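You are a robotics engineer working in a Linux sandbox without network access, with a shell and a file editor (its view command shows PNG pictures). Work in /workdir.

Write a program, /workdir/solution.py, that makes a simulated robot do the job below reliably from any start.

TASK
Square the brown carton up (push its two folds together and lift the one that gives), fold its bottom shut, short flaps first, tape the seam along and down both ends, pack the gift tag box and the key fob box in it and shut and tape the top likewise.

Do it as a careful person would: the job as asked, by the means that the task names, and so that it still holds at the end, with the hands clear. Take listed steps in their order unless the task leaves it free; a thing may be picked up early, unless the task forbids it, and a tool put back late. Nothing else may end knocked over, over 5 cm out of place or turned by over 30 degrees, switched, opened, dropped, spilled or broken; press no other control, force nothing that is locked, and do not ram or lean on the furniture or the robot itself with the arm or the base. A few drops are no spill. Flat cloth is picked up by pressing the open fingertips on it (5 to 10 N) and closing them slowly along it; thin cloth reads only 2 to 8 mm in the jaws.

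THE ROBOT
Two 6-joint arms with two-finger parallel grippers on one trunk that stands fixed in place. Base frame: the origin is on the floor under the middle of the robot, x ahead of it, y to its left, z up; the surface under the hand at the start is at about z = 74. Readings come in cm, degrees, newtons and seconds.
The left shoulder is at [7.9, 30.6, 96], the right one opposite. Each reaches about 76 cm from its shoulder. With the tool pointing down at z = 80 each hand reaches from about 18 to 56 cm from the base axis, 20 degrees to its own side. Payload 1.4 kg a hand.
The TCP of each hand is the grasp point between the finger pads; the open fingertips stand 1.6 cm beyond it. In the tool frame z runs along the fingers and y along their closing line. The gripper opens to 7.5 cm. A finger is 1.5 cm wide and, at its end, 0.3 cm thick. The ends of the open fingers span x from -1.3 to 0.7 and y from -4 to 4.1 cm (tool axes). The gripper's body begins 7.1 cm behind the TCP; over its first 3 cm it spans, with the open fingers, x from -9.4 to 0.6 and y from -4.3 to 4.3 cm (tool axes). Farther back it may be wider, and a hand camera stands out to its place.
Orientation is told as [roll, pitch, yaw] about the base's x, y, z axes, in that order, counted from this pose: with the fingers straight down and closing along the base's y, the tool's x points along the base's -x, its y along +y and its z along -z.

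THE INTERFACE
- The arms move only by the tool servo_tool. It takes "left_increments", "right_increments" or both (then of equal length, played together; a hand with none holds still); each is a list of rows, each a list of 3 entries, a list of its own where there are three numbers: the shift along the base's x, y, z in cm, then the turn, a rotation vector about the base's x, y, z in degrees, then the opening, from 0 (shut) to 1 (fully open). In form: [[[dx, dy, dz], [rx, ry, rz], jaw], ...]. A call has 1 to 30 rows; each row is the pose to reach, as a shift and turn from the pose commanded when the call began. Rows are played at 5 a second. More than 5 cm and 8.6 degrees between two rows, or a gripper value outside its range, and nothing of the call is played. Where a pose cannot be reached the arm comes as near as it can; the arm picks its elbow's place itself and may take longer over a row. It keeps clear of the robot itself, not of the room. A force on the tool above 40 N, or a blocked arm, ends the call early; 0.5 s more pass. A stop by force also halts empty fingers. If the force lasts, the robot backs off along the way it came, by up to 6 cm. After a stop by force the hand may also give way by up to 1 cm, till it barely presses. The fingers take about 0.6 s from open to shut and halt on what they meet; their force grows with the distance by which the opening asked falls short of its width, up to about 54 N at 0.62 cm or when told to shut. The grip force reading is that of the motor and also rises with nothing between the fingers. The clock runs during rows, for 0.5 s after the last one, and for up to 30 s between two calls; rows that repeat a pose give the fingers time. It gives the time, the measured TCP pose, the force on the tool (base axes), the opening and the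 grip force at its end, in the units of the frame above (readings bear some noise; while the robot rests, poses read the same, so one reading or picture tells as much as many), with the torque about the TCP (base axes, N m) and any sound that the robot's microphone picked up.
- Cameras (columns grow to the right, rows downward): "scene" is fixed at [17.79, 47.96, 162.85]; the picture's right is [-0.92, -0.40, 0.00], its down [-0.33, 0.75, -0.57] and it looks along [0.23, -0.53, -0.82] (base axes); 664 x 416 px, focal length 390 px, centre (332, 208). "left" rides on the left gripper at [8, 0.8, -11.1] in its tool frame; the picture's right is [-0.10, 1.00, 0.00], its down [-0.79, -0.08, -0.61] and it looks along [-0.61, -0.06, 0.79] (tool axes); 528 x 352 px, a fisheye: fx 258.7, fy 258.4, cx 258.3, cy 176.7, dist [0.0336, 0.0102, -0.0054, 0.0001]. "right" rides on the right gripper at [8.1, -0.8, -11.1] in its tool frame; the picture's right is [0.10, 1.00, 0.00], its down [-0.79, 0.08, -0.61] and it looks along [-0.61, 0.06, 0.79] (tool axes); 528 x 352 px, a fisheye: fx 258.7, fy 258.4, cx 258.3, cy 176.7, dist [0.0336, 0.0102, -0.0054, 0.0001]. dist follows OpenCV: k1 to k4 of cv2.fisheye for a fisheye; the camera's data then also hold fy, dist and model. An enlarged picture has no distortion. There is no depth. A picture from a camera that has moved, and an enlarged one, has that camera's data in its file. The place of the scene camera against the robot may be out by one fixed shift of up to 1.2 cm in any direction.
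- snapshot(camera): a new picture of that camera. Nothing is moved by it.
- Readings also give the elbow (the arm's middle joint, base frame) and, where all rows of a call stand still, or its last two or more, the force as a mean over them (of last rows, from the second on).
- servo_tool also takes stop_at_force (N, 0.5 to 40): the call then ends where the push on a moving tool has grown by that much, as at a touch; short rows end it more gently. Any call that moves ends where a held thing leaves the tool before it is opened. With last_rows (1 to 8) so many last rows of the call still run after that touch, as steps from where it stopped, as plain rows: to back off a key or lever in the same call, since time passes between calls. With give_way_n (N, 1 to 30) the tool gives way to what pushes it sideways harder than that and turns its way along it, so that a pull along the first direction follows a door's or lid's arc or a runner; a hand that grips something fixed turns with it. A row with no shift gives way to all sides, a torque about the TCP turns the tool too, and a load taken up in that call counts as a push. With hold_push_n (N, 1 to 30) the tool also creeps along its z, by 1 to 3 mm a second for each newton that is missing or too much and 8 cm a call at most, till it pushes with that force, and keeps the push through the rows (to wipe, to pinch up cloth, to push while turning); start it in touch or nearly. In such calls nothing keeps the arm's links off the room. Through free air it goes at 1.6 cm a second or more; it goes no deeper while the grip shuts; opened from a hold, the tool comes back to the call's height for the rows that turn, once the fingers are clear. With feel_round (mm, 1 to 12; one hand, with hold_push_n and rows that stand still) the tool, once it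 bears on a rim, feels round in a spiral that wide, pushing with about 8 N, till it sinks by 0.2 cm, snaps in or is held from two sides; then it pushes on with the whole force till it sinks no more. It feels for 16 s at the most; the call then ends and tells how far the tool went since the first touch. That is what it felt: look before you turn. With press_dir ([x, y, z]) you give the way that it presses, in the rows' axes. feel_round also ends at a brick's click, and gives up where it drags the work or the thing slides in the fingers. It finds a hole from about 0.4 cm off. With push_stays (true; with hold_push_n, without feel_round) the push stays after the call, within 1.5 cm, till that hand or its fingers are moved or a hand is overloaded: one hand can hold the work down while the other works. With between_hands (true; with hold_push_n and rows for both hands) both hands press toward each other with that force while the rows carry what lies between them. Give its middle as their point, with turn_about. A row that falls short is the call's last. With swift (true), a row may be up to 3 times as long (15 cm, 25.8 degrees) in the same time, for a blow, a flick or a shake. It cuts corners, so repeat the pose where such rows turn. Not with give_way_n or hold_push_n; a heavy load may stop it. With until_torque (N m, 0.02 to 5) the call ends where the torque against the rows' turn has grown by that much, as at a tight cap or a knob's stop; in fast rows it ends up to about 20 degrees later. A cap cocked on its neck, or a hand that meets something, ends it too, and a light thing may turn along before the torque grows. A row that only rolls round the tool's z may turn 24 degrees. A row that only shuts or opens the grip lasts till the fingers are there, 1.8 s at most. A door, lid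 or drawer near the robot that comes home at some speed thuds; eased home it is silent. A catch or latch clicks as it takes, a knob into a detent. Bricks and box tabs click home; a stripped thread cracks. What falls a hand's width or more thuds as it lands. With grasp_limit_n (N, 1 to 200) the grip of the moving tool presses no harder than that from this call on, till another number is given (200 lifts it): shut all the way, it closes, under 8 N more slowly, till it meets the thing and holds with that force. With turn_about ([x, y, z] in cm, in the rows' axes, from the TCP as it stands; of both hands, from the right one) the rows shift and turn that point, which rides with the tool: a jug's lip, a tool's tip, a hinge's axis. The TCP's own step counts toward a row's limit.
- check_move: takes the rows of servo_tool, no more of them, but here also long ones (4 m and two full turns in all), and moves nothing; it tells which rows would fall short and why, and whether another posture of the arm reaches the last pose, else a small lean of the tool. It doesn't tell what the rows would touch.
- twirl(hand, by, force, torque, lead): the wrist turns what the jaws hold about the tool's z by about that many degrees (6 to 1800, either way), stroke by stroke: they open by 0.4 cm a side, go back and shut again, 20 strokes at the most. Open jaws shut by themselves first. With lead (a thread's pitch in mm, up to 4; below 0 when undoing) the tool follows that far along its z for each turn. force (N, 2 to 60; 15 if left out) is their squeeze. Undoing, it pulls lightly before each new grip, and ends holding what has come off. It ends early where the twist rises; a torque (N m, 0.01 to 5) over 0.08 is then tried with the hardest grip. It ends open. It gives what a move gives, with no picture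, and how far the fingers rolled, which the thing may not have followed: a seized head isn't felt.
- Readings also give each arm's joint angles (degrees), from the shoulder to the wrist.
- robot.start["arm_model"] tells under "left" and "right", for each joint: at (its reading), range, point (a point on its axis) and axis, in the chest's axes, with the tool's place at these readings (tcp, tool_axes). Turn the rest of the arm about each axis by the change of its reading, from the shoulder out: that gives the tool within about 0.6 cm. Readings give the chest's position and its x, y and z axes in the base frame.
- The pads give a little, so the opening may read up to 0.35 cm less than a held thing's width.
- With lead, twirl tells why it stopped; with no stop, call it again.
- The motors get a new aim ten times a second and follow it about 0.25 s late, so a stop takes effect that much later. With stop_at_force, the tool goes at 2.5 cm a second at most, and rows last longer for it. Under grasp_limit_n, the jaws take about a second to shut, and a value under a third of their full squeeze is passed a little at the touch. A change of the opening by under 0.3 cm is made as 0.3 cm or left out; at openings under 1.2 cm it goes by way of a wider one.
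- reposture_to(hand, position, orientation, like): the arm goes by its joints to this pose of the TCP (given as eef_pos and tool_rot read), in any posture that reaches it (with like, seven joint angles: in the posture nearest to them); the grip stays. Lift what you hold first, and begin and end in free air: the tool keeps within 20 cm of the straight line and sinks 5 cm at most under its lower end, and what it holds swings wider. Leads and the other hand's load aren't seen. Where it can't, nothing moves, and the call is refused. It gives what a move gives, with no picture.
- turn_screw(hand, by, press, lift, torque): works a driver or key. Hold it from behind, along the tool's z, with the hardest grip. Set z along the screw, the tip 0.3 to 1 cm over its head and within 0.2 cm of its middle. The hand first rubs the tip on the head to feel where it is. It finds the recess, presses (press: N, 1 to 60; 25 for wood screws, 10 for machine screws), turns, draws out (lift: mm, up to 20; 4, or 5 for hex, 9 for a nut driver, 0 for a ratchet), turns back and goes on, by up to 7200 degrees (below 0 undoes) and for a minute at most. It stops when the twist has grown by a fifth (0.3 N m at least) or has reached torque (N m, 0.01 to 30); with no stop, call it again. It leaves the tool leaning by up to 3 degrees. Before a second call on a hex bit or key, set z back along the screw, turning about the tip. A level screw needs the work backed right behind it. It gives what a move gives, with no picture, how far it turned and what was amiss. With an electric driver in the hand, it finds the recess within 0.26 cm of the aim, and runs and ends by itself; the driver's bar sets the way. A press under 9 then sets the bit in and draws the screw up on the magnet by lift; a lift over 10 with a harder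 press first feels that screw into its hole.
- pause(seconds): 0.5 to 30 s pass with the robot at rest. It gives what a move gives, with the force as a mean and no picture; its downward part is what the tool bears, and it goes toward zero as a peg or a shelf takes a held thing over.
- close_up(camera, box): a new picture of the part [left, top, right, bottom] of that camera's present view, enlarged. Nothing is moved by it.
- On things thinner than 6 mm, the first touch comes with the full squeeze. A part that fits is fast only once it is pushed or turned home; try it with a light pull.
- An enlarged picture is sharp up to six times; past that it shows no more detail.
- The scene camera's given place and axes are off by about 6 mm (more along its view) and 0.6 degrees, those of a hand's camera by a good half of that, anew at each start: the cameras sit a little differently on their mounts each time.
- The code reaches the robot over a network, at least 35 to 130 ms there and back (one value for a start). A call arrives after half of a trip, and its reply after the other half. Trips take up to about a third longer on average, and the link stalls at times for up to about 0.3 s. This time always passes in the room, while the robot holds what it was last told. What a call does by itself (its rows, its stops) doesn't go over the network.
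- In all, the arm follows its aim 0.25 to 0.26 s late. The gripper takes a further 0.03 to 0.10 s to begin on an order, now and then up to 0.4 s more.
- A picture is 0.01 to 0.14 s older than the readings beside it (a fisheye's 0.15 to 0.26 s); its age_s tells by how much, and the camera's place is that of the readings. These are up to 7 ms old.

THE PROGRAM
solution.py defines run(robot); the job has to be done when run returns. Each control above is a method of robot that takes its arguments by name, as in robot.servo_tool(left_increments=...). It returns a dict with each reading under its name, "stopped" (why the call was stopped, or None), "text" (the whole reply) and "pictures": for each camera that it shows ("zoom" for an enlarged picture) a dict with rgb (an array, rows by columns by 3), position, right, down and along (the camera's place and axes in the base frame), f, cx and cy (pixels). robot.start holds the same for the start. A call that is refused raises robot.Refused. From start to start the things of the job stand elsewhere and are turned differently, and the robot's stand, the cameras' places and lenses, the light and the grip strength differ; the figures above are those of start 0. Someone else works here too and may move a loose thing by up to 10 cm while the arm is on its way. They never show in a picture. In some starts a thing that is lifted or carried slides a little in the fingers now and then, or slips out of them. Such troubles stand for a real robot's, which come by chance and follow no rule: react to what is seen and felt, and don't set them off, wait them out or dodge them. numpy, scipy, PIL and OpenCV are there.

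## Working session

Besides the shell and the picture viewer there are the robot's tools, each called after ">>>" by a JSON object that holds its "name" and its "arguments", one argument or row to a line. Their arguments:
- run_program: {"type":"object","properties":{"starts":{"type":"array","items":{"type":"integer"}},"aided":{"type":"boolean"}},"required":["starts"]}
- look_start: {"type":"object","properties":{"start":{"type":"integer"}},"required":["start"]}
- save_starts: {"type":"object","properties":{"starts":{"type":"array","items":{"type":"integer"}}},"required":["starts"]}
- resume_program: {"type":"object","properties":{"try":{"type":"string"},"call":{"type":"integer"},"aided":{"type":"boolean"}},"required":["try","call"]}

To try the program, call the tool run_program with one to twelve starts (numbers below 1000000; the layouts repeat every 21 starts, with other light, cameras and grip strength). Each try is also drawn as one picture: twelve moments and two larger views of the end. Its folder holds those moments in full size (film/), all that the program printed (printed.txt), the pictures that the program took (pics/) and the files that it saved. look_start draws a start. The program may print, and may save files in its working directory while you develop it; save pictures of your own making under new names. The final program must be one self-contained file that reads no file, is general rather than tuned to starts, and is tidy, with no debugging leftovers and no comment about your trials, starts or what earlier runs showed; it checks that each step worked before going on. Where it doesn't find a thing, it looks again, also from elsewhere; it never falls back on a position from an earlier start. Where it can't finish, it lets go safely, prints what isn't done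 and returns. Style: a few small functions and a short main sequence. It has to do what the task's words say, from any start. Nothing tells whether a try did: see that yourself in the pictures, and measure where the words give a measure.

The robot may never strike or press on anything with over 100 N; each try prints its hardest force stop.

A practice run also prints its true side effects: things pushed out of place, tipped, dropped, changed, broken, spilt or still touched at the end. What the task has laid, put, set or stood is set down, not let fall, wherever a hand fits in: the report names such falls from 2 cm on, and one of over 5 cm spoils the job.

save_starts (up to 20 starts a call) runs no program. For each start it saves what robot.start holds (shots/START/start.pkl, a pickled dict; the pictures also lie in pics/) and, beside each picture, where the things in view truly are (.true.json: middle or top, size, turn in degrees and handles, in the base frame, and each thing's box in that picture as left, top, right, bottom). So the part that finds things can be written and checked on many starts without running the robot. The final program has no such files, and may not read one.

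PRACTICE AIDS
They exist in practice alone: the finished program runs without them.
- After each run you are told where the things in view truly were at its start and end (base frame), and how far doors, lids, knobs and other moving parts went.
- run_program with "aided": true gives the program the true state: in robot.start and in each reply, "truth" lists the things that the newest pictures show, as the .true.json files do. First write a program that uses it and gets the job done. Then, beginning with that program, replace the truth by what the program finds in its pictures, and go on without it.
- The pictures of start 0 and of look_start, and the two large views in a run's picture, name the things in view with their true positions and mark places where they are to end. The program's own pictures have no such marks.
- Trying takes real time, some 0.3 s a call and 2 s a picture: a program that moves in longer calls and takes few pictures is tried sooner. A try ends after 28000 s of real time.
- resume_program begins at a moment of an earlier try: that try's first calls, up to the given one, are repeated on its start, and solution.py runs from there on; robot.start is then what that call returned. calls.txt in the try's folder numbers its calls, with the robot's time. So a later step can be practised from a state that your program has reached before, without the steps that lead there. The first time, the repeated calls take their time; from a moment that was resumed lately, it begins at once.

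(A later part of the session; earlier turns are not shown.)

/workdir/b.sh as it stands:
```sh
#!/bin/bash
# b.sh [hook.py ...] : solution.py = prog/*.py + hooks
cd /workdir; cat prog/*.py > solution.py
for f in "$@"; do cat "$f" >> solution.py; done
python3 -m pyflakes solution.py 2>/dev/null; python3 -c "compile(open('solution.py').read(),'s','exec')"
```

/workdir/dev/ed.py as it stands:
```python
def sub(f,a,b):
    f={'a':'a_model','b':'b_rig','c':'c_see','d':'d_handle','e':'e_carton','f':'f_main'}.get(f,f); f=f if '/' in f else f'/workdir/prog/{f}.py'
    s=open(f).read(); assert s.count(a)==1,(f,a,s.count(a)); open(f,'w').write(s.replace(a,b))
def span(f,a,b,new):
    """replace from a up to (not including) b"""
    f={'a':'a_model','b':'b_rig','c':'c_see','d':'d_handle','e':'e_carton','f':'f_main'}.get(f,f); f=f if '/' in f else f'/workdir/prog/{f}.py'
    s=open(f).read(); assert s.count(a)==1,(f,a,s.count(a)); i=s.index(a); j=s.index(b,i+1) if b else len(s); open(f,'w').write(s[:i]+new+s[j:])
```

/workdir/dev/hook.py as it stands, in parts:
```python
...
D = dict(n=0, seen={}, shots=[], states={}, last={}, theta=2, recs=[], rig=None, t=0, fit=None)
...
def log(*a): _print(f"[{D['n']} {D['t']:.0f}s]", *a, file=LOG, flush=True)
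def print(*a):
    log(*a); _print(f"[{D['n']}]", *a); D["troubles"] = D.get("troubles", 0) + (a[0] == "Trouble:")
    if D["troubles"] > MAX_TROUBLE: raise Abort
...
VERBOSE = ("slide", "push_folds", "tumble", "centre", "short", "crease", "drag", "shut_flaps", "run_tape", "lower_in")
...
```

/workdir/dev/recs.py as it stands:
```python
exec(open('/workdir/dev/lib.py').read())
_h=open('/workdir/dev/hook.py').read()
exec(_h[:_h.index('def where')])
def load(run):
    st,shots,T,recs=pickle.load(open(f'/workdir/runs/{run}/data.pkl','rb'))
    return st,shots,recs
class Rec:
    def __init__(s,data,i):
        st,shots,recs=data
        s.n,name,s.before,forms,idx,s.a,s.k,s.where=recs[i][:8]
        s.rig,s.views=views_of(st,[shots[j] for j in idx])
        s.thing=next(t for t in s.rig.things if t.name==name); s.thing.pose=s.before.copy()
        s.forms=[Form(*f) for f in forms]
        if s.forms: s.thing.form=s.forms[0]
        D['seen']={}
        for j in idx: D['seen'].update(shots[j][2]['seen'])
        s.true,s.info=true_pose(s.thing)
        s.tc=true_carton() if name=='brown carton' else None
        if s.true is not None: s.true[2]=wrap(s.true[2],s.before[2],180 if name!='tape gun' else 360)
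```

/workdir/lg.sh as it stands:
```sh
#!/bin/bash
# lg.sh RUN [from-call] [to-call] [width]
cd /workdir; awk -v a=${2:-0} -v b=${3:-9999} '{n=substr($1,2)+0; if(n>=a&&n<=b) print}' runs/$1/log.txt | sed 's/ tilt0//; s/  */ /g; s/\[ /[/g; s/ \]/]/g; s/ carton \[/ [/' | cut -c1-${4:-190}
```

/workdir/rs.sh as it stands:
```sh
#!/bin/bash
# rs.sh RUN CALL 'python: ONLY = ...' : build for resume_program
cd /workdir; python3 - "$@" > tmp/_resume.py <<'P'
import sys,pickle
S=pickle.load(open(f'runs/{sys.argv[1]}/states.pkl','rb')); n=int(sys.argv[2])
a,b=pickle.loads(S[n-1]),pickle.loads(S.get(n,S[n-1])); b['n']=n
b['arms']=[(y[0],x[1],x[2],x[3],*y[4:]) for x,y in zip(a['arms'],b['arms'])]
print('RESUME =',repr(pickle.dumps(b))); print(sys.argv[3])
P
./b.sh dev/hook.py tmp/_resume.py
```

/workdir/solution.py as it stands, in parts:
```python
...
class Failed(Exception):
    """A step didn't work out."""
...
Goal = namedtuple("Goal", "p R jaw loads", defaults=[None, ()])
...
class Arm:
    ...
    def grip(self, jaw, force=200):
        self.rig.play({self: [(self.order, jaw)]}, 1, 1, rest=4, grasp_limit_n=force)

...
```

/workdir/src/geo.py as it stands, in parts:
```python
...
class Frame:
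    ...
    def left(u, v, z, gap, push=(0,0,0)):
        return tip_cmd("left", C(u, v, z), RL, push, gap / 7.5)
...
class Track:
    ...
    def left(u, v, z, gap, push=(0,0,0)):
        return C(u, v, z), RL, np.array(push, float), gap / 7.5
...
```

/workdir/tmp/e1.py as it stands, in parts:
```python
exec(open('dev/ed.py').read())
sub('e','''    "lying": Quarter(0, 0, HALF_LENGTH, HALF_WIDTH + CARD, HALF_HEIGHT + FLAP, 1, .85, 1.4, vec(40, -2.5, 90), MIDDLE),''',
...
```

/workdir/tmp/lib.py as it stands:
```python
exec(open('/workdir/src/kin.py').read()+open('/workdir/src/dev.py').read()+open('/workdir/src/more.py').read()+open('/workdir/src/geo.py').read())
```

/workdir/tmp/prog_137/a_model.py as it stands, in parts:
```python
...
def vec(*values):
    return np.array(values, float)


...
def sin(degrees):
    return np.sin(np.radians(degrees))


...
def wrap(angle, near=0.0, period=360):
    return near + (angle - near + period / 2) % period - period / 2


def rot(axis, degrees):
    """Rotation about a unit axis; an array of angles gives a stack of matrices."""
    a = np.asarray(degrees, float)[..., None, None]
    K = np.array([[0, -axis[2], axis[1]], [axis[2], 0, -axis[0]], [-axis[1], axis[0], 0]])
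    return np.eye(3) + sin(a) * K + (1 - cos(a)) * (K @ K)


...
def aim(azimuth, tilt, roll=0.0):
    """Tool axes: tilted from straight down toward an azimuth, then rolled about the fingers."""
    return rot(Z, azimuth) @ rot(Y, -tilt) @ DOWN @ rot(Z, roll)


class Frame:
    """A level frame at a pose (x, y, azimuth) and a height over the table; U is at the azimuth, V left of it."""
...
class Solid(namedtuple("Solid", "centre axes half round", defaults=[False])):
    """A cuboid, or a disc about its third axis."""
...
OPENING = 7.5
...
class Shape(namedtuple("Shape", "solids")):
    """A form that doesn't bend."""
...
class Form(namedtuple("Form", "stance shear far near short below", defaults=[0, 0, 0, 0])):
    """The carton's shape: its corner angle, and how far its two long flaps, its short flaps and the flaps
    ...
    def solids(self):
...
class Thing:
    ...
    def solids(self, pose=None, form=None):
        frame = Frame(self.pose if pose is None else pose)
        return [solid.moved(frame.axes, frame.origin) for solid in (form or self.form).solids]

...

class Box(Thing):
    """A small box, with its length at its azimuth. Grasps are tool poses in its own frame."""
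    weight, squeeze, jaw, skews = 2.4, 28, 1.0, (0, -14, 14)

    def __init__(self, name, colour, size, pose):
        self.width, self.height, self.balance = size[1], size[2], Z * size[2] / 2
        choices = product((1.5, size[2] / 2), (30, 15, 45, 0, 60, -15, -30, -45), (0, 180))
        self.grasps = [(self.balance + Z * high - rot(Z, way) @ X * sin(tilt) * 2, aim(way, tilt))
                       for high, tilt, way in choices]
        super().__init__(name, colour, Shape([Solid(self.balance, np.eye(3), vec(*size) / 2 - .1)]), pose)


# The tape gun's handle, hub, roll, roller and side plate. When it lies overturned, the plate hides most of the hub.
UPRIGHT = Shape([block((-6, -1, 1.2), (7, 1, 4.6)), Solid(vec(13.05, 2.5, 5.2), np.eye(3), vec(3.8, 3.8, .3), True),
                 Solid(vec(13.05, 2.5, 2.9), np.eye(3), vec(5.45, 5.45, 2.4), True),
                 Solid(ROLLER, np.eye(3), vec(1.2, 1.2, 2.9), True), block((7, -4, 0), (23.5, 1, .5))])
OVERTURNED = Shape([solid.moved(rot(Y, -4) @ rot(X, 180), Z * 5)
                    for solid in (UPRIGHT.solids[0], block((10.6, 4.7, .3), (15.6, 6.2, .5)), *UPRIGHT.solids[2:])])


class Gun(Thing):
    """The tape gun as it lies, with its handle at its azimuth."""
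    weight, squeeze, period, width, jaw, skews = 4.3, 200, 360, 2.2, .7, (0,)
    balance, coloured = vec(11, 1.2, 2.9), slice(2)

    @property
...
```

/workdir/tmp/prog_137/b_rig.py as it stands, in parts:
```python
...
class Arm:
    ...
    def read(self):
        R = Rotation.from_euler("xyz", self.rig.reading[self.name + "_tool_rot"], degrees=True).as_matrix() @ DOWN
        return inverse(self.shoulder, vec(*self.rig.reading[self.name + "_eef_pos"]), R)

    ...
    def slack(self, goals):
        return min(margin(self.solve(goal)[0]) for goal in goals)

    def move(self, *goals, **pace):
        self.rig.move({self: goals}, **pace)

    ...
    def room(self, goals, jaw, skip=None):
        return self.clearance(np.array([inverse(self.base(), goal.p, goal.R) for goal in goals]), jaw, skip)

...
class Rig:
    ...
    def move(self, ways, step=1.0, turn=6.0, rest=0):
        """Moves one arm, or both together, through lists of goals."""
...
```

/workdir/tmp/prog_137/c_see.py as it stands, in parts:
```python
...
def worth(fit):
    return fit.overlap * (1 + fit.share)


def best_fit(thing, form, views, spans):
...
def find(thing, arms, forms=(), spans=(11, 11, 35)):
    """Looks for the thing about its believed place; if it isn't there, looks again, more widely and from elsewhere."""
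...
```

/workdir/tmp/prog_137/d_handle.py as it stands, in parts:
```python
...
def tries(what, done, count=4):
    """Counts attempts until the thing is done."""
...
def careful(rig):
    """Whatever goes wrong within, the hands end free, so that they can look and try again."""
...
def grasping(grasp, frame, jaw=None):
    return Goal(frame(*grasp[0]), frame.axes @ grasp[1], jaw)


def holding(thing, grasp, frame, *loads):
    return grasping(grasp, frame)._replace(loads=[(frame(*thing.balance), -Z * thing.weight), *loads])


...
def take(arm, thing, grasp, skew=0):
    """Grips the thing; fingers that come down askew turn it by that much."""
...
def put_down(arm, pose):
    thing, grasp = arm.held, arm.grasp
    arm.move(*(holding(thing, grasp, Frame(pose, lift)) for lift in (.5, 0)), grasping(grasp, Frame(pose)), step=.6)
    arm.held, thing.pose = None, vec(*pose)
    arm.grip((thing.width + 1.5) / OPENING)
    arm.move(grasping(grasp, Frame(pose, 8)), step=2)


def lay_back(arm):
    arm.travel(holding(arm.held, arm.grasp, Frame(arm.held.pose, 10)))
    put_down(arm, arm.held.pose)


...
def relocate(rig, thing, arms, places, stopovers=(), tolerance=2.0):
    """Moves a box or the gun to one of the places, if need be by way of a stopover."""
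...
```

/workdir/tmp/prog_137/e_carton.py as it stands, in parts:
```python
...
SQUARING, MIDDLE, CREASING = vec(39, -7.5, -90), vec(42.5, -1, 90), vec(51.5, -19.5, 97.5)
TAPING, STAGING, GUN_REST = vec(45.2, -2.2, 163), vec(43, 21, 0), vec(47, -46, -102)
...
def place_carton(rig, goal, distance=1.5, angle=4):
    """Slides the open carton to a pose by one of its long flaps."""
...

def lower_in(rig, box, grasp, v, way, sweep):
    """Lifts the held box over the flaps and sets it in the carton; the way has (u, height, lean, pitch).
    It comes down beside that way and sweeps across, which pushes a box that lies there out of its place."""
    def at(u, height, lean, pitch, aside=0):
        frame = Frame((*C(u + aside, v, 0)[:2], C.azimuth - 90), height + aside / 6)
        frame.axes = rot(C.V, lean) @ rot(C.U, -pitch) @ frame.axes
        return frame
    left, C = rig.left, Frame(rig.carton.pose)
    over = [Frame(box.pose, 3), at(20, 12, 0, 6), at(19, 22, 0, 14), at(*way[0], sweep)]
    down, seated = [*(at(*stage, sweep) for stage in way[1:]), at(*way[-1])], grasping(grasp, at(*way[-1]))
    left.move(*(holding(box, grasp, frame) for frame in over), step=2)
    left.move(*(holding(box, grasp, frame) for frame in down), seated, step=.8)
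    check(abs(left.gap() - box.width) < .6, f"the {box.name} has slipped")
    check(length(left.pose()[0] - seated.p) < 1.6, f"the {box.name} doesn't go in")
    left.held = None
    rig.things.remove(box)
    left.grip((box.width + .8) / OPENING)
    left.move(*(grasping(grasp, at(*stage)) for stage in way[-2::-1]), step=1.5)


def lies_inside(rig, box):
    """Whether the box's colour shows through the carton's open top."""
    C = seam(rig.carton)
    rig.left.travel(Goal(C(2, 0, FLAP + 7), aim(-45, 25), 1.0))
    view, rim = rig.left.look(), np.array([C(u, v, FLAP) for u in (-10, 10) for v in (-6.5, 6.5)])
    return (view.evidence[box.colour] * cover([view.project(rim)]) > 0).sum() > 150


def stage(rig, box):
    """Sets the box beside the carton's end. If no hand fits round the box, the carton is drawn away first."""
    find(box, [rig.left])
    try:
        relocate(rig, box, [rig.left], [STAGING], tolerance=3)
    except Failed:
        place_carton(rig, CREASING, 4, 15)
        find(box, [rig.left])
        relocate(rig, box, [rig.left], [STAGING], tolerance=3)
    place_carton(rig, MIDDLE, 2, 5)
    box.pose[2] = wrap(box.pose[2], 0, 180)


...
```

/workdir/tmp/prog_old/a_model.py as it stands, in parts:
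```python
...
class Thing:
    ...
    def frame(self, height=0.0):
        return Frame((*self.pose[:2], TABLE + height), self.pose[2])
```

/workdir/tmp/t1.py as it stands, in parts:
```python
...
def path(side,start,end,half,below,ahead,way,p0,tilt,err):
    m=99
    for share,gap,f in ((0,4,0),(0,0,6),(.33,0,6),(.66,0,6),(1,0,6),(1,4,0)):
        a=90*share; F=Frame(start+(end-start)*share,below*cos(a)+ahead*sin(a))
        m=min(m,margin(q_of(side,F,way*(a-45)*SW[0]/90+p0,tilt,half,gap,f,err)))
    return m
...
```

```bash
cd /workdir && python3 - <<'E'
exec(open('dev/ed.py').read())
span('a','class Box(Thing):','\n\n# The tape gun','''class Box(Thing):
    """A small box. It lies with its length at its azimuth; after a fall it may also stand on end or lie on its side."""
    weight, squeeze, jaw, skews = 2.4, 28, 1.0, (0, -14, 14)

    def __init__(self, name, colour, size, pose):
        sizes = [vec(*size)[order] for order in ([0, 1, 2], [2, 1, 0], [0, 2, 1]) if size[order[1]] < OPENING - 1]
        self.forms = [Shape([Solid(Z * size[2] / 2, np.eye(3), size / 2 - .1)]) for size in sizes]
        self.level, self.on_end = self.forms[:2]
        super().__init__(name, colour, self.level, pose)

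    @property
    def width(self):
        return 2 * (self.form.solids[0].half[1] + .1)

    @property
    def balance(self):
        return self.form.solids[0].centre

    @property
    def grasps(self):
        """Tool poses in the box's own frame."""
        choices = product((1.5, self.balance[2]), (30, 15, 45, 0, 60, -15, -30, -45), (0, 180))
        return [(self.balance + Z * high - rot(Z, way) @ X * sin(tilt) * 2, aim(way, tilt))
                for high, tilt, way in choices]
''')
span('e','def stage(rig, box):',None,'''def stage(rig, box, forms):
    """Sets the box beside the carton's end. If no hand fits round the box, the carton is drawn away first."""
    find(box, [rig.left], forms)
    try:
        relocate(rig, box, [rig.left], [STAGING], tolerance=3)
    except Failed:
        place_carton(rig, CREASING, 4, 15)
        find(box, [rig.left], forms)
        relocate(rig, box, [rig.left], [STAGING], tolerance=3)
    place_carton(rig, MIDDLE, 2, 5)
    box.pose[2] = wrap(box.pose[2], 0, 180)


def lay_level(arm, box):
    """Takes a box that stands on end by its top and swings it down."""
    off_centre = box.balance[2] - 2.5
    take(arm, box, (box.balance + Z * off_centre, aim(0, 55)))
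    arm.move(holding(box, arm.grasp, Frame(box.pose, 4)))
    box.form = box.level
    arm.grasp = box.balance + X * off_centre, aim(0, -35)
    lay_back(arm)


def pack(rig, box, off_centre, tilt, v, sweep, way):
    """Puts the box across the carton, holding it off its centre so that the hand fits in as well."""
    for attempt in tries(f"pack the {box.name}", lambda: box not in rig.things, 5):
        stage(rig, box, box.forms if attempt else [box.level])
        with careful(rig):
            if box.form is box.on_end:
                lay_level(rig.left, box)
                continue
            take(rig.left, box, (2 * box.balance + vec(-off_centre, 0, .1), aim(0, tilt)))
            lower_in(rig, box, v, way, sweep)
        find(rig.carton, rig.arms)
        if box in rig.things and lies_inside(rig, box):
            rig.things.remove(box)
''')
sub('e','def lower_in(rig, box, grasp, v, way, sweep):','def lower_in(rig, box, v, way, sweep):')
sub('e','    left, C = rig.left, Frame(rig.carton.pose)\n    over =','    left, grasp, C = rig.left, rig.left.grasp, Frame(rig.carton.pose)\n    over =')
E
grep -n "\.height" prog/*; awk 'length>120' prog/*; 
cat > tmp/chk7.py <<'E'
exec(open('/workdir/dev/recs.py').read())
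data=load('138_start152')
for i in range(47,60):
    r=Rec(data,i)
    if not isinstance(r.thing,Box): continue
    out=[]
    for f in r.thing.forms:
        fit=best_fit(r.thing,f,r.views,r.k.get('spans',r.a[0] if r.a else (11,11,35)))
        out.append(f"{fit.count}/{fit.share:.2f} w{worth(fit):.0f} {fit.pose}")
    print(i,r.where,len(r.views),r.true,r.info,*out,sep=' | ')
r=Rec(data,49); rig=r.rig; rig.carton.form=Form("standing",92.6,below=90); rig.carton.pose=MIDDLE.copy(); rig.gun.pose=GUN_REST; rig.things.remove(rig.tags)
arm=rig.left
for box in (rig.fobs,rig.tags):
  for a in (45,55,65):
    for pose in (STAGING,STAGING+vec(3,0,10),STAGING+vec(-3,0,-10),STAGING+vec(0,-3,-10),STAGING+vec(0,3,10)):
        box.form=box.on_end; box.pose=pose; off=box.balance[2]-2.5; g=(box.balance+Z*off,aim(0,a)); arm.held=None
        G=[grasping(g,Frame(pose,l)) for l in (8,4,0)]; s1=arm.slack(G),arm.room(G,1,box).min()
        box.form=box.level; g=(box.balance+X*off,aim(0,a-90))
        G=[holding(box,g,Frame(pose,l)) for l in (10,4,0)]; s2=arm.slack(G),arm.room(G,1,box).min()
        print(box.name,a,pose,np.array(s1),np.array(s2))
E
python3 tmp/chk7.py
```

```text
47 | confirm<take | 1 | [43.1 21.1  1. ] | z77.0 | 76/1.00 w9505 [43.  21.1 -0.1] | 35/0.45 w4243 [40.6 20.9 -6. ] | 38/0.51 w5475 [43.9 20.8 -0.8]
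49 | find<stage | 1 | [ 41.1  18.9 -20. ] | z79.5 | 31/0.54 w5532 [ 43.3  17.9 -24.8] | 46/0.82 w8143 [ 41.2  18.9 -27.9] | 37/0.62 w6670 [ 43.6  18.5 -17.9]
50 | confirm<take | 1 | [ 41.1  18.9 -20. ] | z79.5 | 35/0.50 w18379 [ 43.6  18.5 -14.5] | 67/1.00 w40397 [ 41.1  18.9 -22.5] | 38/0.54 w20110 [ 44.4  15.4 -45.8]
51 | relocate<stage | 1 | [41.5 20.9 -1. ] | z79.5 | 44/0.60 w20473 [ 44.2  19.5 -19.6] | 66/0.97 w36195 [41.4 20.9 -0.9] | 44/0.61 w20793 [46.1 21.5  9.1]
52 | confirm<take | 1 | [41.5 20.9 -1. ] | z79.5 | 37/0.41 w18608 [47.5 18.4 17.9] | 57/0.71 w31247 [ 41.4  20.6 -16.6] | 41/0.52 w21248 [45.4 20.  -3.5]
53 | find<relocate | 1 | [41.5 20.9 -1. ] | z79.5 | 31/0.40 w11049 [ 43.8  19.4 -18.9] | 85/1.00 w20547 [41.5 20.8 -2.5] | 34/0.49 w10712 [47.  19.7 -1.1]
54 | find<relocate | 2 | [41.5 20.9 -1. ] | z79.5 | 69/0.56 w15281 [44.  20.6 -3.6] | 99/0.75 w22622 [ 41.8  20.4 -14.9] | 56/0.46 w13903 [44.  20.2 -4.8]
55 | confirm<take | 1 | [41.5 20.9 -1. ] | z79.5 | 32/0.42 w9913 [43.9 21.3 -0.1] | 76/1.00 w18476 [41.5 20.9 -2.4] | 45/0.59 w12720 [43.9 21.  -1.7]
57 | find<stage | 1 | [41.5 20.9 -1. ] | z79.5 | 36/0.47 w9660 [44.  21.4 -0.2] | 75/1.00 w17398 [41.6 21.  -2.2] | 35/0.45 w10693 [44.  20.3 -3.9]
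58 | confirm<take | 1 | [41.5 20.9 -1. ] | z79.5 | 41/0.54 w11019 [43.9 21.4  1.3] | 76/1.00 w18817 [41.5 21.  -1.3] | 45/0.58 w12864 [43.9 21.1 -0.8]
key fob box 45 [43. 21.  0.] [33.9  4.2] [-38.1   0.8]
key fob box 45 [46. 21. 10.] [43.   3.6] [-36.9   0.9]
key fob box 45 [ 40.  21. -10.] [26.2  4.3] [-39.    0.6]
key fob box 45 [ 43.  18. -10.] [35.2  1.2] [-38.1   0.9]
key fob box 45 [43. 24. 10.] [33.6  6.7] [-37.9   0.7]
key fob box 55 [43. 21.  0.] [24.8  4.3] [-31.6   1.4]
key fob box 55 [46. 21. 10.] [34.1  3.5] [-30.2   1.4]
key fob box 55 [ 40.  21. -10.] [16.8  4.6] [-32.8   1.3]
key fob box 55 [ 43.  18. -10.] [25.8  1.5] [-31.6   0.3]
key fob box 55 [43. 24. 10.] [24.7  6.5] [-31.5   1.4]
key fob box 65 [43. 21.  0.] [17.4  4. ] [-25.    1.2]
key fob box 65 [46. 21. 10.] [26.9  3.5] [-23.6   1.2]
key fob box 65 [ 40.  21. -10.] [9.2 4. ] [-16.4   1.3]
key fob box 65 [ 43.  18. -10.] [18.3  1.8] [-24.9   0.1]
key fob box 65 [43. 24. 10.] [17.5  4. ] [-25.    1.3]
gift tag box 45 [43. 21.  0.] [35.2  2.5] [-38.8  -1. ]
gift tag box 45 [46. 21. 10.] [44.2  2.5] [-37.5   0.3]
gift tag box 45 [ 40.  21. -10.] [27.6  2.5] [-39.7  -2.1]
gift tag box 45 [ 43.  18. -10.] [36.4  1.5] [-38.8  -2.3]
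gift tag box 45 [43. 24. 10.] [34.9  2.8] [-38.6  -0.1]
gift tag box 55 [43. 21.  0.] [25.7  2.6] [-32.3  -1.5]
gift tag box 55 [46. 21. 10.] [35.   2.6] [-30.9  -0.2]
gift tag box 55 [ 40.  21. -10.] [17.9  2.6] [-33.4  -2.2]
gift tag box 55 [ 43.  18. -10.] [26.7  1.7] [-32.2  -2. ]
gift tag box 55 [43. 24. 10.] [25.7  3. ] [-32.2   0.5]
gift tag box 65 [43. 21.  0.] [17.8  2.8] [-25.6  -1.9]
gift tag box 65 [46. 21. 10.] [27.3  2.8] [-24.2  -1. ]
gift tag box 65 [ 40.  21. -10.] [9.7 2.8] [-26.9  -2.3]
gift tag box 65 [ 43.  18. -10.] [18.7  2. ] [-25.5  -0.5]
gift tag box 65 [43. 24. 10.] [17.9  3.1] [-25.7   1.2]
```

```bash
cd /workdir && cat > tmp/chk8.py <<'E'
exec(open('/workdir/dev/recs.py').read())
data=load('138_start152')
r=Rec(data,49); rig=r.rig; rig.carton.form=Form("standing",92.6,below=90); rig.carton.pose=MIDDLE.copy(); rig.gun.pose=GUN_REST; rig.fobs.pose=vec(60.5,21.5,-12)
arm=rig.left; box=rig.tags; out=[]
for x,y,az,a in product((36,40,43,46),(21,25,29),range(-180,180,15),(40,50,60,70)):
        pose=vec(x,y,az)
        box.form=box.on_end; box.pose=pose; off=box.balance[2]-2.5; g=(box.balance+Z*off,aim(0,a)); arm.held=None
        G=[grasping(g,Frame(pose,l)) for l in (8,0)]
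        box.form=box.level; g=(box.balance+X*off,aim(0,a-90))
        G+=[holding(box,g,Frame(pose,l)) for l in (8,0)]; s=arm.slack(G)
        if s>0: out.append((min(s/10,arm.room(G,1,box).min()),s,x,y,az,a))
for o in sorted(out)[::-1][:25]: print(np.array(o))
E
python3 tmp/chk8.py
```

```text
[  2.   19.6  36.   29.  -60.   70. ]
[ 1.8 17.8 36.  25.  60.  60. ]
[ 1.8 17.7 36.  25.  45.  70. ]
[ 1.7 16.9 40.  29.  60.  70. ]
[ 1.7 16.8 36.  29.  60.  70. ]
[ 1.7 16.8 36.  29.  45.  70. ]
[ 1.7 16.7 36.  21.  45.  70. ]
[ 1.5 15.2 36.  29.  75.  50. ]
[  1.5  15.2  40.   29.  -60.   70. ]
[ 1.5 14.8 36.  21.  30.  70. ]
[ 1.5 14.7 40.  21.  45.  70. ]
[ 1.4 14.5 43.  29.  75.  60. ]
[ 1.4 13.8 36.  21.  60.  50. ]
[ 1.4 13.8 36.  29.  60.  60. ]
[  1.3  12.8  36.   29.  -45.   70. ]
[ 1.3 12.8 40.  25.  45.  70. ]
[ 1.3 12.6 43.  29.  60.  70. ]
[ 1.2 12.  36.  21.  45.  60. ]
[ 1.2 12.  40.  25.  60.  60. ]
[ 1.2 11.9 36.  25.  30.  70. ]
[ 1.2 11.7 40.  29.  75.  60. ]
[  1.1  11.4  43.   29.  -75.   70. ]
[ 1.1 10.5 40.  29.  75.  50. ]
[ 1.  10.4 40.  29.  45.  70. ]
[ 0.9  9.3 36.  25.  60.  50. ]
```

View /workdir/start0/pics/000_scene.png

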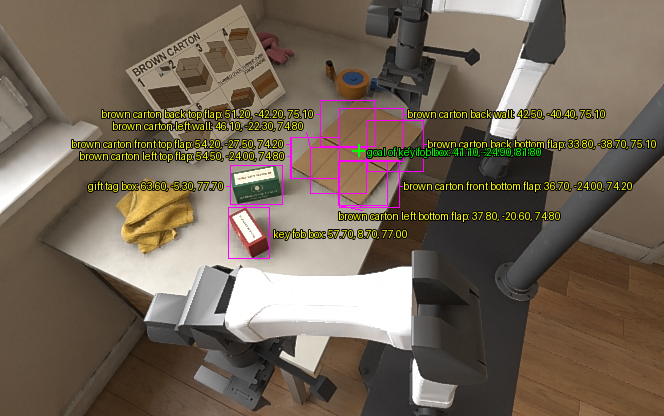

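```bash
cd /workdir && python3 - <<'E'
exec(open('dev/ed.py').read())
span('e','def lay_level(arm, box):','def pack(','''def lay_level(arm, box):
    """Takes a box that stands on end by its top, swings its foot back and sets it down, which turns it level."""
    off_centre = box.balance[2] - 2.5
    take(arm, box, (box.balance + Z * off_centre, aim(0, 58)))
    box.form = box.level
    arm.grasp = box.balance + X * off_centre, aim(0, 4)
    arm.move(holding(box, arm.grasp, Frame(box.pose, 9)))
    put_down(arm, box.pose)


''')
E
cat > tmp/chk9.py <<'E'
exec(open('/workdir/dev/recs.py').read())
data=load('138_start152')
r=Rec(data,49); rig=r.rig; rig.carton.form=Form("standing",92.6,below=90); rig.carton.pose=MIDDLE.copy(); rig.gun.pose=GUN_REST; rig.fobs.pose=vec(60.5,21.5,-12)
arm=rig.left
for box in (rig.tags,rig.fobs):
    for pose in (STAGING,STAGING+vec(3,0,10),STAGING+vec(-3,0,-10),STAGING+vec(0,-3,-10),STAGING+vec(0,3,10)):
        box.form=box.on_end; box.pose=pose; off=box.balance[2]-2.5; g=(box.balance+Z*off,aim(0,58)); arm.held=None
        G=[grasping(g,Frame(pose,l)) for l in (8,4,0)]; s1=arm.slack(G),arm.room(G,1,box).min()
        box.form=box.level; g=(box.balance+X*off,aim(0,4))
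        G=[holding(box,g,Frame(pose,l)) for l in (9,4,0)]; s2=arm.slack(G),arm.room(G,1,box).min()
        print(box.name,pose,np.array(s1),np.array(s2))
    if box is rig.tags: rig.things.remove(box)
E
python3 tmp/chk9.py
cat > tmp/chk10.py <<'E'
exec(open('/workdir/dev/recs.py').read())
from multiprocessing import Pool
def one(run):
    data=load(run); out=[]
    for i,rec in enumerate(data[2]):
        if 'box' not in rec[1] or not (rec[7].startswith('find<stage') or rec[7].startswith('relocate<stage') or 'find_things' in rec[7]): continue
        r=Rec(data,i)
        if r.true is None or float(r.info[1:])>78.2: continue
        W=[worth(best_fit(r.thing,f,r.views,(11,11,35))) for f in r.thing.forms]
        out.append((run,i,r.thing.name,r.where,len(r.views),max(W[1:])/W[0],int(np.argmax(W))))
    return out
runs=[os.path.basename(p) for n in (136,138) for p in glob.glob(f'/workdir/runs/{n}_start*')]
with Pool(4) as P: R=sum(P.map(one,runs),[])
print(len(R),'wrong',sum(r[-1]>0 for r in R))
for r in sorted(R,key=lambda r:-r[5])[:8]: print(r)
E
nproc; time OMP_NUM_THREADS=1 OPENBLAS_NUM_THREADS=1 timeout 400 python3 tmp/chk10.py
```

```text
gift tag box [43. 21.  0.] [23.2  4.4] [27.9  2.1]
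gift tag box [46. 21. 10.] [32.5  3.5] [22.8  1.9]
gift tag box [ 40.  21. -10.] [15.3  5. ] [32.1  2.1]
gift tag box [ 43.  18. -10.] [24.1  1.8] [26.3 -0.1]
gift tag box [43. 24. 10.] [23.2  6.7] [29.2  2.1]
key fob box [43. 21.  0.] [22.3  4.3] [30.7  1.4]
key fob box [46. 21. 10.] [31.8  3.5] [25.9  1.4]
key fob box [ 40.  21. -10.] [14.3  4.7] [34.7  1.4]
key fob box [ 43.  18. -10.] [23.3  1.6] [29.2 -0. ]
key fob box [43. 24. 10.] [22.3  5.7] [31.8  1.4]
2
124 wrong 4
('136_start128', 39, 'gift tag box', 'relocate<stage', 1, np.float64(4.6460611850077544), 0)
('136_start129', 3, 'key fob box', 'find<find_things', 1, np.float64(2.10743360461498), 2)
('138_start150', 3, 'key fob box', 'find<find_things', 1, np.float64(1.5003420146004813), 2)
('138_start150', 1, 'gift tag box', 'find<find_things', 1, np.float64(1.2983608556127522), 1)
('136_start128', 4, 'key fob box', 'find<find_things', 1, np.float64(1.0245498481508486), 2)
('136_start134', 52, 'key fob box', 'find<stage', 1, np.float64(0.9302781087280927), 0)
('136_start134', 3, 'key fob box', 'find<find_things', 1, np.float64(0.9115695836194067), 0)
('136_start126', 45, 'key fob box', 'find<stage', 1, np.float64(0.8897769373825959), 0)
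real	0m41.601s
user	1m16.421s
sys	0m1.397s
```

```bash
cd /workdir && ./rs.sh 138_start152 456 '
_stage = stage
def stage(rig, box, forms): _stage(rig, box, box.forms); log("form", box.forms.index(box.form) if 0 else [f is box.form for f in box.forms])
VERBOSE += ("lay_level", "put_down")
ONLY=[("pack", lambda rig: pack(rig, rig.fobs, 2.8, 0, .6, 3, [(1.5, 22, 15, 10), (.8, 13, 10, 4), (.2, 7, 8, 2), (-.2, .9, 7, 0)]))]; tidy_up=lambda rig:0'
```

```text
(no output)
```

>>> {"name": "resume_program", "arguments": {
  "try": "138_start152",
  "call": 456,
  "aided": true
}}

```text
start 152: the program ran to its end; ended at 947 s after 90 calls; force stops 0; side effects: none; picture: runs/139_start152/film.png
truly, at the start (base frame, cm): gift tag box middle [51.6, -2.6, 77.7], turned 21.0 degrees; brown carton inside top [52.7, -24.6, 81.8], turned -117.0 degrees; key fob box middle [54.5, 11.8, 77.0], turned -142.0 degrees; brown carton right bottom flap middle [40.8, -39.3, 74.4], turned to -0.0 degrees (shut 90.0, open 0.0); brown carton back bottom flap middle [42.0, -36.0, 75.1], turned to 0.0 degrees (shut 90.0, open 0.0); brown carton back wall middle [49.9, -40.0, 75.1], turned to 178.0 degrees (shut 90.0, open 0.0)
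truly, at the end (base frame, cm): brown carton middle [35.1, -1.7, 79.2], turned 91.0 degrees; gift tag box middle [43.1, -7.7, 78.5], turned 86.0 degrees; key fob box middle [42.1, -1.0, 77.4], turned -89.0 degrees; brown carton left top flap middle [43.0, -12.3, 87.7], turned to 1.2 degrees (shut 90.0, open 0.0); brown carton front top flap middle [35.2, -1.7, 88.1], turned to 0.4 degrees (shut 90.0, open 0.0); brown carton right top flap middle [42.6, 10.0, 87.7], turned to -0.0 degrees (shut 90.0, open 0.0); brown carton back top flap middle [50.5, -0.8, 88.1], turned to 0.3 degrees (shut 90.0, open 0.0); brown carton left wall middle [43.0, -12.4, 79.2], turned to 87.4 degrees (shut 90.0, open 0.0); brown carton right wall middle [42.6, 10.0, 79.2], turned to 87.4 degrees (shut 90.0, open 0.0); brown carton right bottom flap middle [42.8, 6.2, 74.7], turned to 91.7 degrees (shut 90.0, open 0.0); brown carton front bottom flap middle [39.0, -1.6, 74.2], turned to 90.1 degrees (shut 90.0, open 0.0); brown carton back wall middle [50.5, -0.8, 79.2], turned to 92.6 degrees (shut 90.0, open 0.0); brown carton back bottom flap middle [46.7, -0.8, 74.2], turned to 90.2 degrees (shut 90.0, open 0.0)
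truly, parts that move: brown carton right bottom flap turns from 90 (shut) to 0 (open) degrees: -0 at the start, -0 to 167.6 on the way, 91.7 at the end; brown carton back bottom flap turns from 90 (shut) to 0 (open) degrees: 0 at the start, -1.3 to 90.5 on the way, 90.2 at the end; brown carton back wall turns from 90 (shut) to 0 (open) degrees: 178 at the start, 45 to 178 on the way, 92.6 at the end; brown carton front bottom flap turns from 90 (shut) to 0 (open) degrees: 0 at the start, -1 to 90.4 on the way, 90.1 at the end; brown carton left bottom flap turns from 90 (shut) to 0 (open) degrees: 0 at the start, 0 to 167.2 on the way, 89.9 at the end; brown carton left wall turns from 90 (shut) to 0 (open) degrees: 2 at the start, 2 to 135 on the way, 87.4 at the end; brown carton left top flap turns from 90 (shut) to 0 (open) degrees: 0 at the start, 0 to 3.1 on the way, 1.2 at the end; brown carton front top flap turns from 90 (shut) to 0 (open) degrees: 0 at the start, -0.7 to 1.9 on the way, 0.4 at the end
[479] Trouble: stopped in row 6 (left hand): the held thing left the tool; the commanded pose is now the measured one
[514] Trouble: stopped in row 5 (left hand): the held thing left the tool; the commanded pose is now the measured one
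[546] Done.
```

```bash
cd /workdir && ./lg.sh 139_start152 456 560 200; ls runs/139_start152/pics | tail -40 | tr '\n' ' '
```

```text
[456 0s] ===== pack
[459 817s] find<stage #0 56/1.00 d2.9 fob [41.1 19. -18.8] err [0. 0.1 1.2] z79.5
[464 825s] confirm<take #1 75/0.99 d0.0 fob [41.1 19. -20.1] err [0. 0.1 -0.1] z79.5
[468 834s] put_down l miss[-0.1 -0. 0.] [42.8 -1.2 91.] z79.2 th87 FB90 RB92 BB90 LB90
[470 837s] put_down l miss[-0.1 0. -0.3] [42.8 -1.2 91.] z79.2 th87 FB90 RB92 BB90 LB90
[472 838s] relocate<stage #2 80/1.00 d0.1 fob [42.9 21. -0.5] err [0.1 0.1 -0.5] z79.5
[472 838s] form [False, True, False]
[475 841s] confirm<take #3 47/1.00 d0.2 fob [42.8 20.8 -0.5] err [-0. -0.1 -0.5] z79.5
[478 849s] lay_level l miss[-0.2 -0.1 0.3] [42.8 -1.2 91.] z79.2 th87 FB90 RB92 BB90 LB90
[479 851s] STOP put_down<lay_level stopped in row 6 (left hand): the held thing left the tool; the commanded pose is now the measured one
[479 851s] Trouble: stopped in row 6 (left hand): the held thing left the tool; the commanded pose is now the measured one
[489 862s] find<pack #4 294/0.93 d0.1 st93,-2,1,1 [42.7 -1.3 90.3] err [-0.2 -0.1 -0.7] z79.2 th87 FB90 RB92 BB90 LB90
[495 868s] find<stage #5 68/1.00 d3.5 fob [46.3 20.7 -1.1] err [3.2 0. -1.1] z84.3
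[500 877s] confirm<take #6 72/1.00 d0.1 fob [46.2 20.6 -1.2] err [3.1 -0.1 -1.2] z84.3
[502 882s] MOVED key fob box [43.1 20.7 0.] [46.2 20.7 -1.] grip<take
[504 886s] put_down l miss[-0.1 0.1 0.] [42.8 -1.2 91.] z79.2 th87 FB90 RB92 BB90 LB90
[506 888s] put_down l miss[-0.1 0.1 -0.2] [42.8 -1.2 91.] z79.2 th87 FB90 RB92 BB90 LB90
[508 890s] relocate<stage #7 75/1.00 d0.1 fob [43. 21.1 -0.] err [0.1 0. -1.] z77.0
[508 890s] form [True, False, False]
[511 892s] confirm<take #8 75/1.00 d0.1 fob [42.9 21.1 0.1] err [0. 0. -0.9] z77.0
[514 900s] STOP lower_in<pack stopped in row 5 (left hand): the held thing left the tool; the commanded pose is now the measured one
[514 900s] Trouble: stopped in row 5 (left hand): the held thing left the tool; the commanded pose is now the measured one
[524 910s] find<pack #9 282/0.92 d0.0 st92,-2,1,1 [42.7 -1.2 90.2] err [-0.2 -0. -0.7] z79.2 th87 FB90 RB92 BB90 LB90
[530 916s] find<stage #10 60/1.00 d1.5 fob [41.8 21.1 0.2] err [-1.1 0. -0.8] z77.0
[530 916s] form [True, False, False]
[533 920s] confirm<take #11 75/1.00 d0.1 fob [41.7 21.1 0.2] err [-1.2 -0. -0.8] z77.0
[536 929s] lower_in l miss[0.1 0. 0.3] [42.8 -1.2 91.] z79.2 th87 FB90 RB92 BB90 LB90
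[538 937s] lower_in l miss[-0. 0.1 -0.1] [42.8 -1.2 91.] z79.2 th87 FB90 RB92 BB90 LB90
[540 942s] lower_in l miss[-0.1 -0.1 -0.3] [42.8 -1.2 91.] z79.2 th87 FB90 RB92 BB90 LB90
[546 947s] find<pack #12 315/0.95 d0.0 st93,-2,1,-0 [42.7 -1.2 90.1] err [-0.2 0. -0.9] z79.2 th87 FB90 RB92 BB90 LB90
[546 947s] Done.
508_right.json 508_right.png 511_left.json 511_left.png 516_left.json 516_left.png 525_left.json 525_left.png 528_left.json 528_left.png 539_left.json 539_left.png 542_right.json 542_right.png 545_left.json 545_left.png 548_left.json 548_left.png 553_left.json 553_left.png 562_left.json 562_left.png 565_left.json 565_left.png 575_left.json 575_left.png 578_right.json 578_right.png 581_left.json 581_left.png 584_left.json 584_left.png 587_left.json 587_left.png 598_left.json 598_left.png 601_right.json 601_right.png 
```

```bash
cd /workdir && sed -n '1,3p' runs/139_start152/calls.txt | cut -c1-250; grep -n -i "left the tool\|slip" runs/139_start152/calls.txt | cut -c1-300; awk 'NR>=520' runs/139_start152/calls.txt | cut -c1-200 | sed -n 1,75p; ls runs/139_start152
```

```text
1 1.1 s pause
2 1.1 s snapshot
3 2.4 s pause
520 907.5 s pause
521 907.5 s snapshot
522 909.3 s servo_tool
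523 910.4 s pause
524 910.4 s snapshot
525 912.2 s servo_tool
526 913.2 s pause
527 913.3 s snapshot
528 915.4 s servo_tool
529 916.5 s pause
530 916.5 s snapshot
531 918.7 s servo_tool
532 919.8 s pause
533 919.8 s snapshot
534 922.3 s servo_tool
535 924.9 s servo_tool
536 929.3 s servo_tool
537 935.8 s servo_tool
538 937.0 s servo_tool
539 938.7 s servo_tool
540 942.3 s servo_tool
541 944.0 s servo_tool
542 945.0 s pause
543 945.0 s snapshot
544 946.0 s servo_tool
545 947.1 s pause
546 947.1 s snapshot
calls.txt
data.pkl
film
film.png
log.txt
pics
printed.txt
solution.py
states.pkl
```

View /workdir/runs/139_start152/film.png

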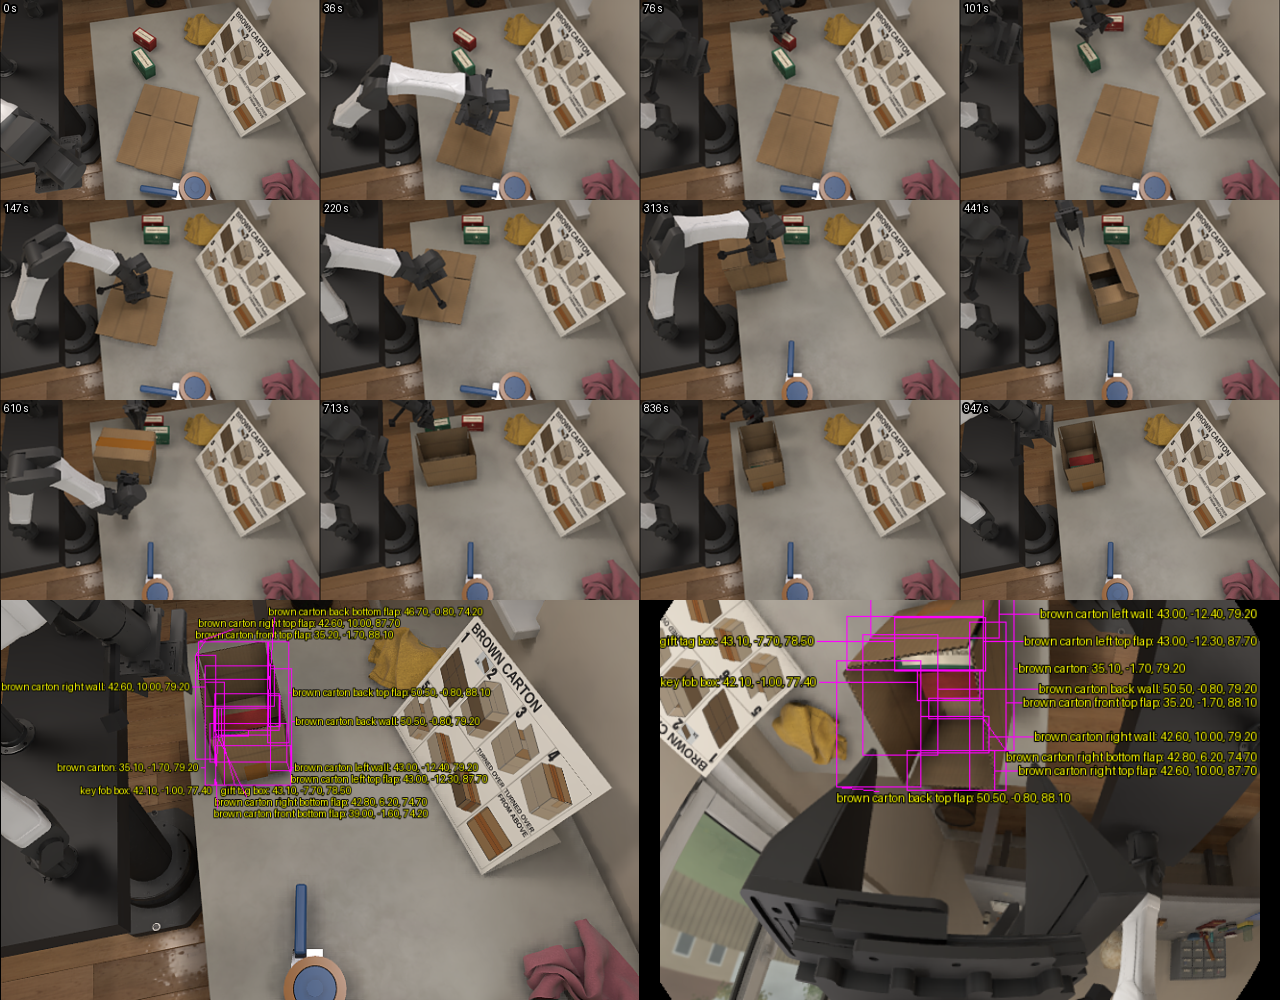

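```bash
cd /workdir && python3 - <<'E'
exec(open('dev/ed.py').read())
sub('e','lambda: box not in rig.things, 5):','lambda: box not in rig.things, 7):')
E
cat > tmp/h_top.py <<'E'


# test: topple each box before it is packed
_lower_in, _stage, _run3 = lower_in, stage, run
VERBOSE += ("lay_level",)
def stage(rig, box, forms):
    _stage(rig, box, forms); log("form", [f is box.form for f in box.forms], D["seen"].get(box.name, {}).get("centre"))
def lower_in(rig, box, *a):
    if box.name in D.setdefault("toppled", []): return _lower_in(rig, box, *a)
    D["toppled"].append(box.name); arm = rig.left; case = D["case"]
    arm.grip(1); arm.held = None; arm.move(grasping(arm.grasp, Frame(box.pose, 8), 1.0), step=2)
    L, W, H = 2 * (box.level.solids[0].half + .1); turn = (0, 25, -20)[case % 3]
    if box is rig.fobs and case % 2:
        take(arm, box, (vec(0, 0, H - .5), aim(0, 15))); g = arm.grasp
        F = Frame(box.pose, 8); arm.move(holding(box, g, F), step=2)
        F = Frame(box.pose + vec(0, 0, turn / 2)); R = F.axes @ rot(X, -58) @ g[1]
        arm.move(Goal(F(0, 3, 12), R), Goal(F(0, 3, 6.3), R), step=1)
        arm.held = None; arm.grip(.85); arm.move(Goal(F(0, 3, 6.3) - R @ Z * 6, R), step=1)
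    else:
        take(arm, box, (vec(L / 2 - 2, 0, H / 2), aim(0, -8))); g = arm.grasp
        arm.move(holding(box, g, Frame(box.pose, 8)), step=2)
        F = Frame(box.pose + vec(1, 0, turn)); R = F.axes @ aim(0, 66)
        arm.move(Goal(F(2, 0, 14), R), Goal(F(2, 0, L - 1.4), R), step=1)
        arm.held = None; arm.grip(1); arm.move(Goal(F(2, 0, L - 1.4) - R @ Z * 7, R), step=1)
    log("TOPPLED", box.name, case); raise Failed("test topple")
def run(robot):
    D["case"] = int(abs(robot.start["left_eef_pos"][0]) * 100 + abs(robot.start["right_eef_pos"][1]) * 100 + .5) % 6
    log("case", D["case"]); _run3(robot)
E
./b.sh dev/hook.py tmp/h_top.py; grep -n "def take\|def lower_in" solution.py
```

```text
866:def take(arm, thing, grasp, skew=0):
1143:def take_flap(rig, pinch, loose=True):
1424:def lower_in(rig, box, v, way, sweep):
1715:def lower_in(rig, box, *a):
```

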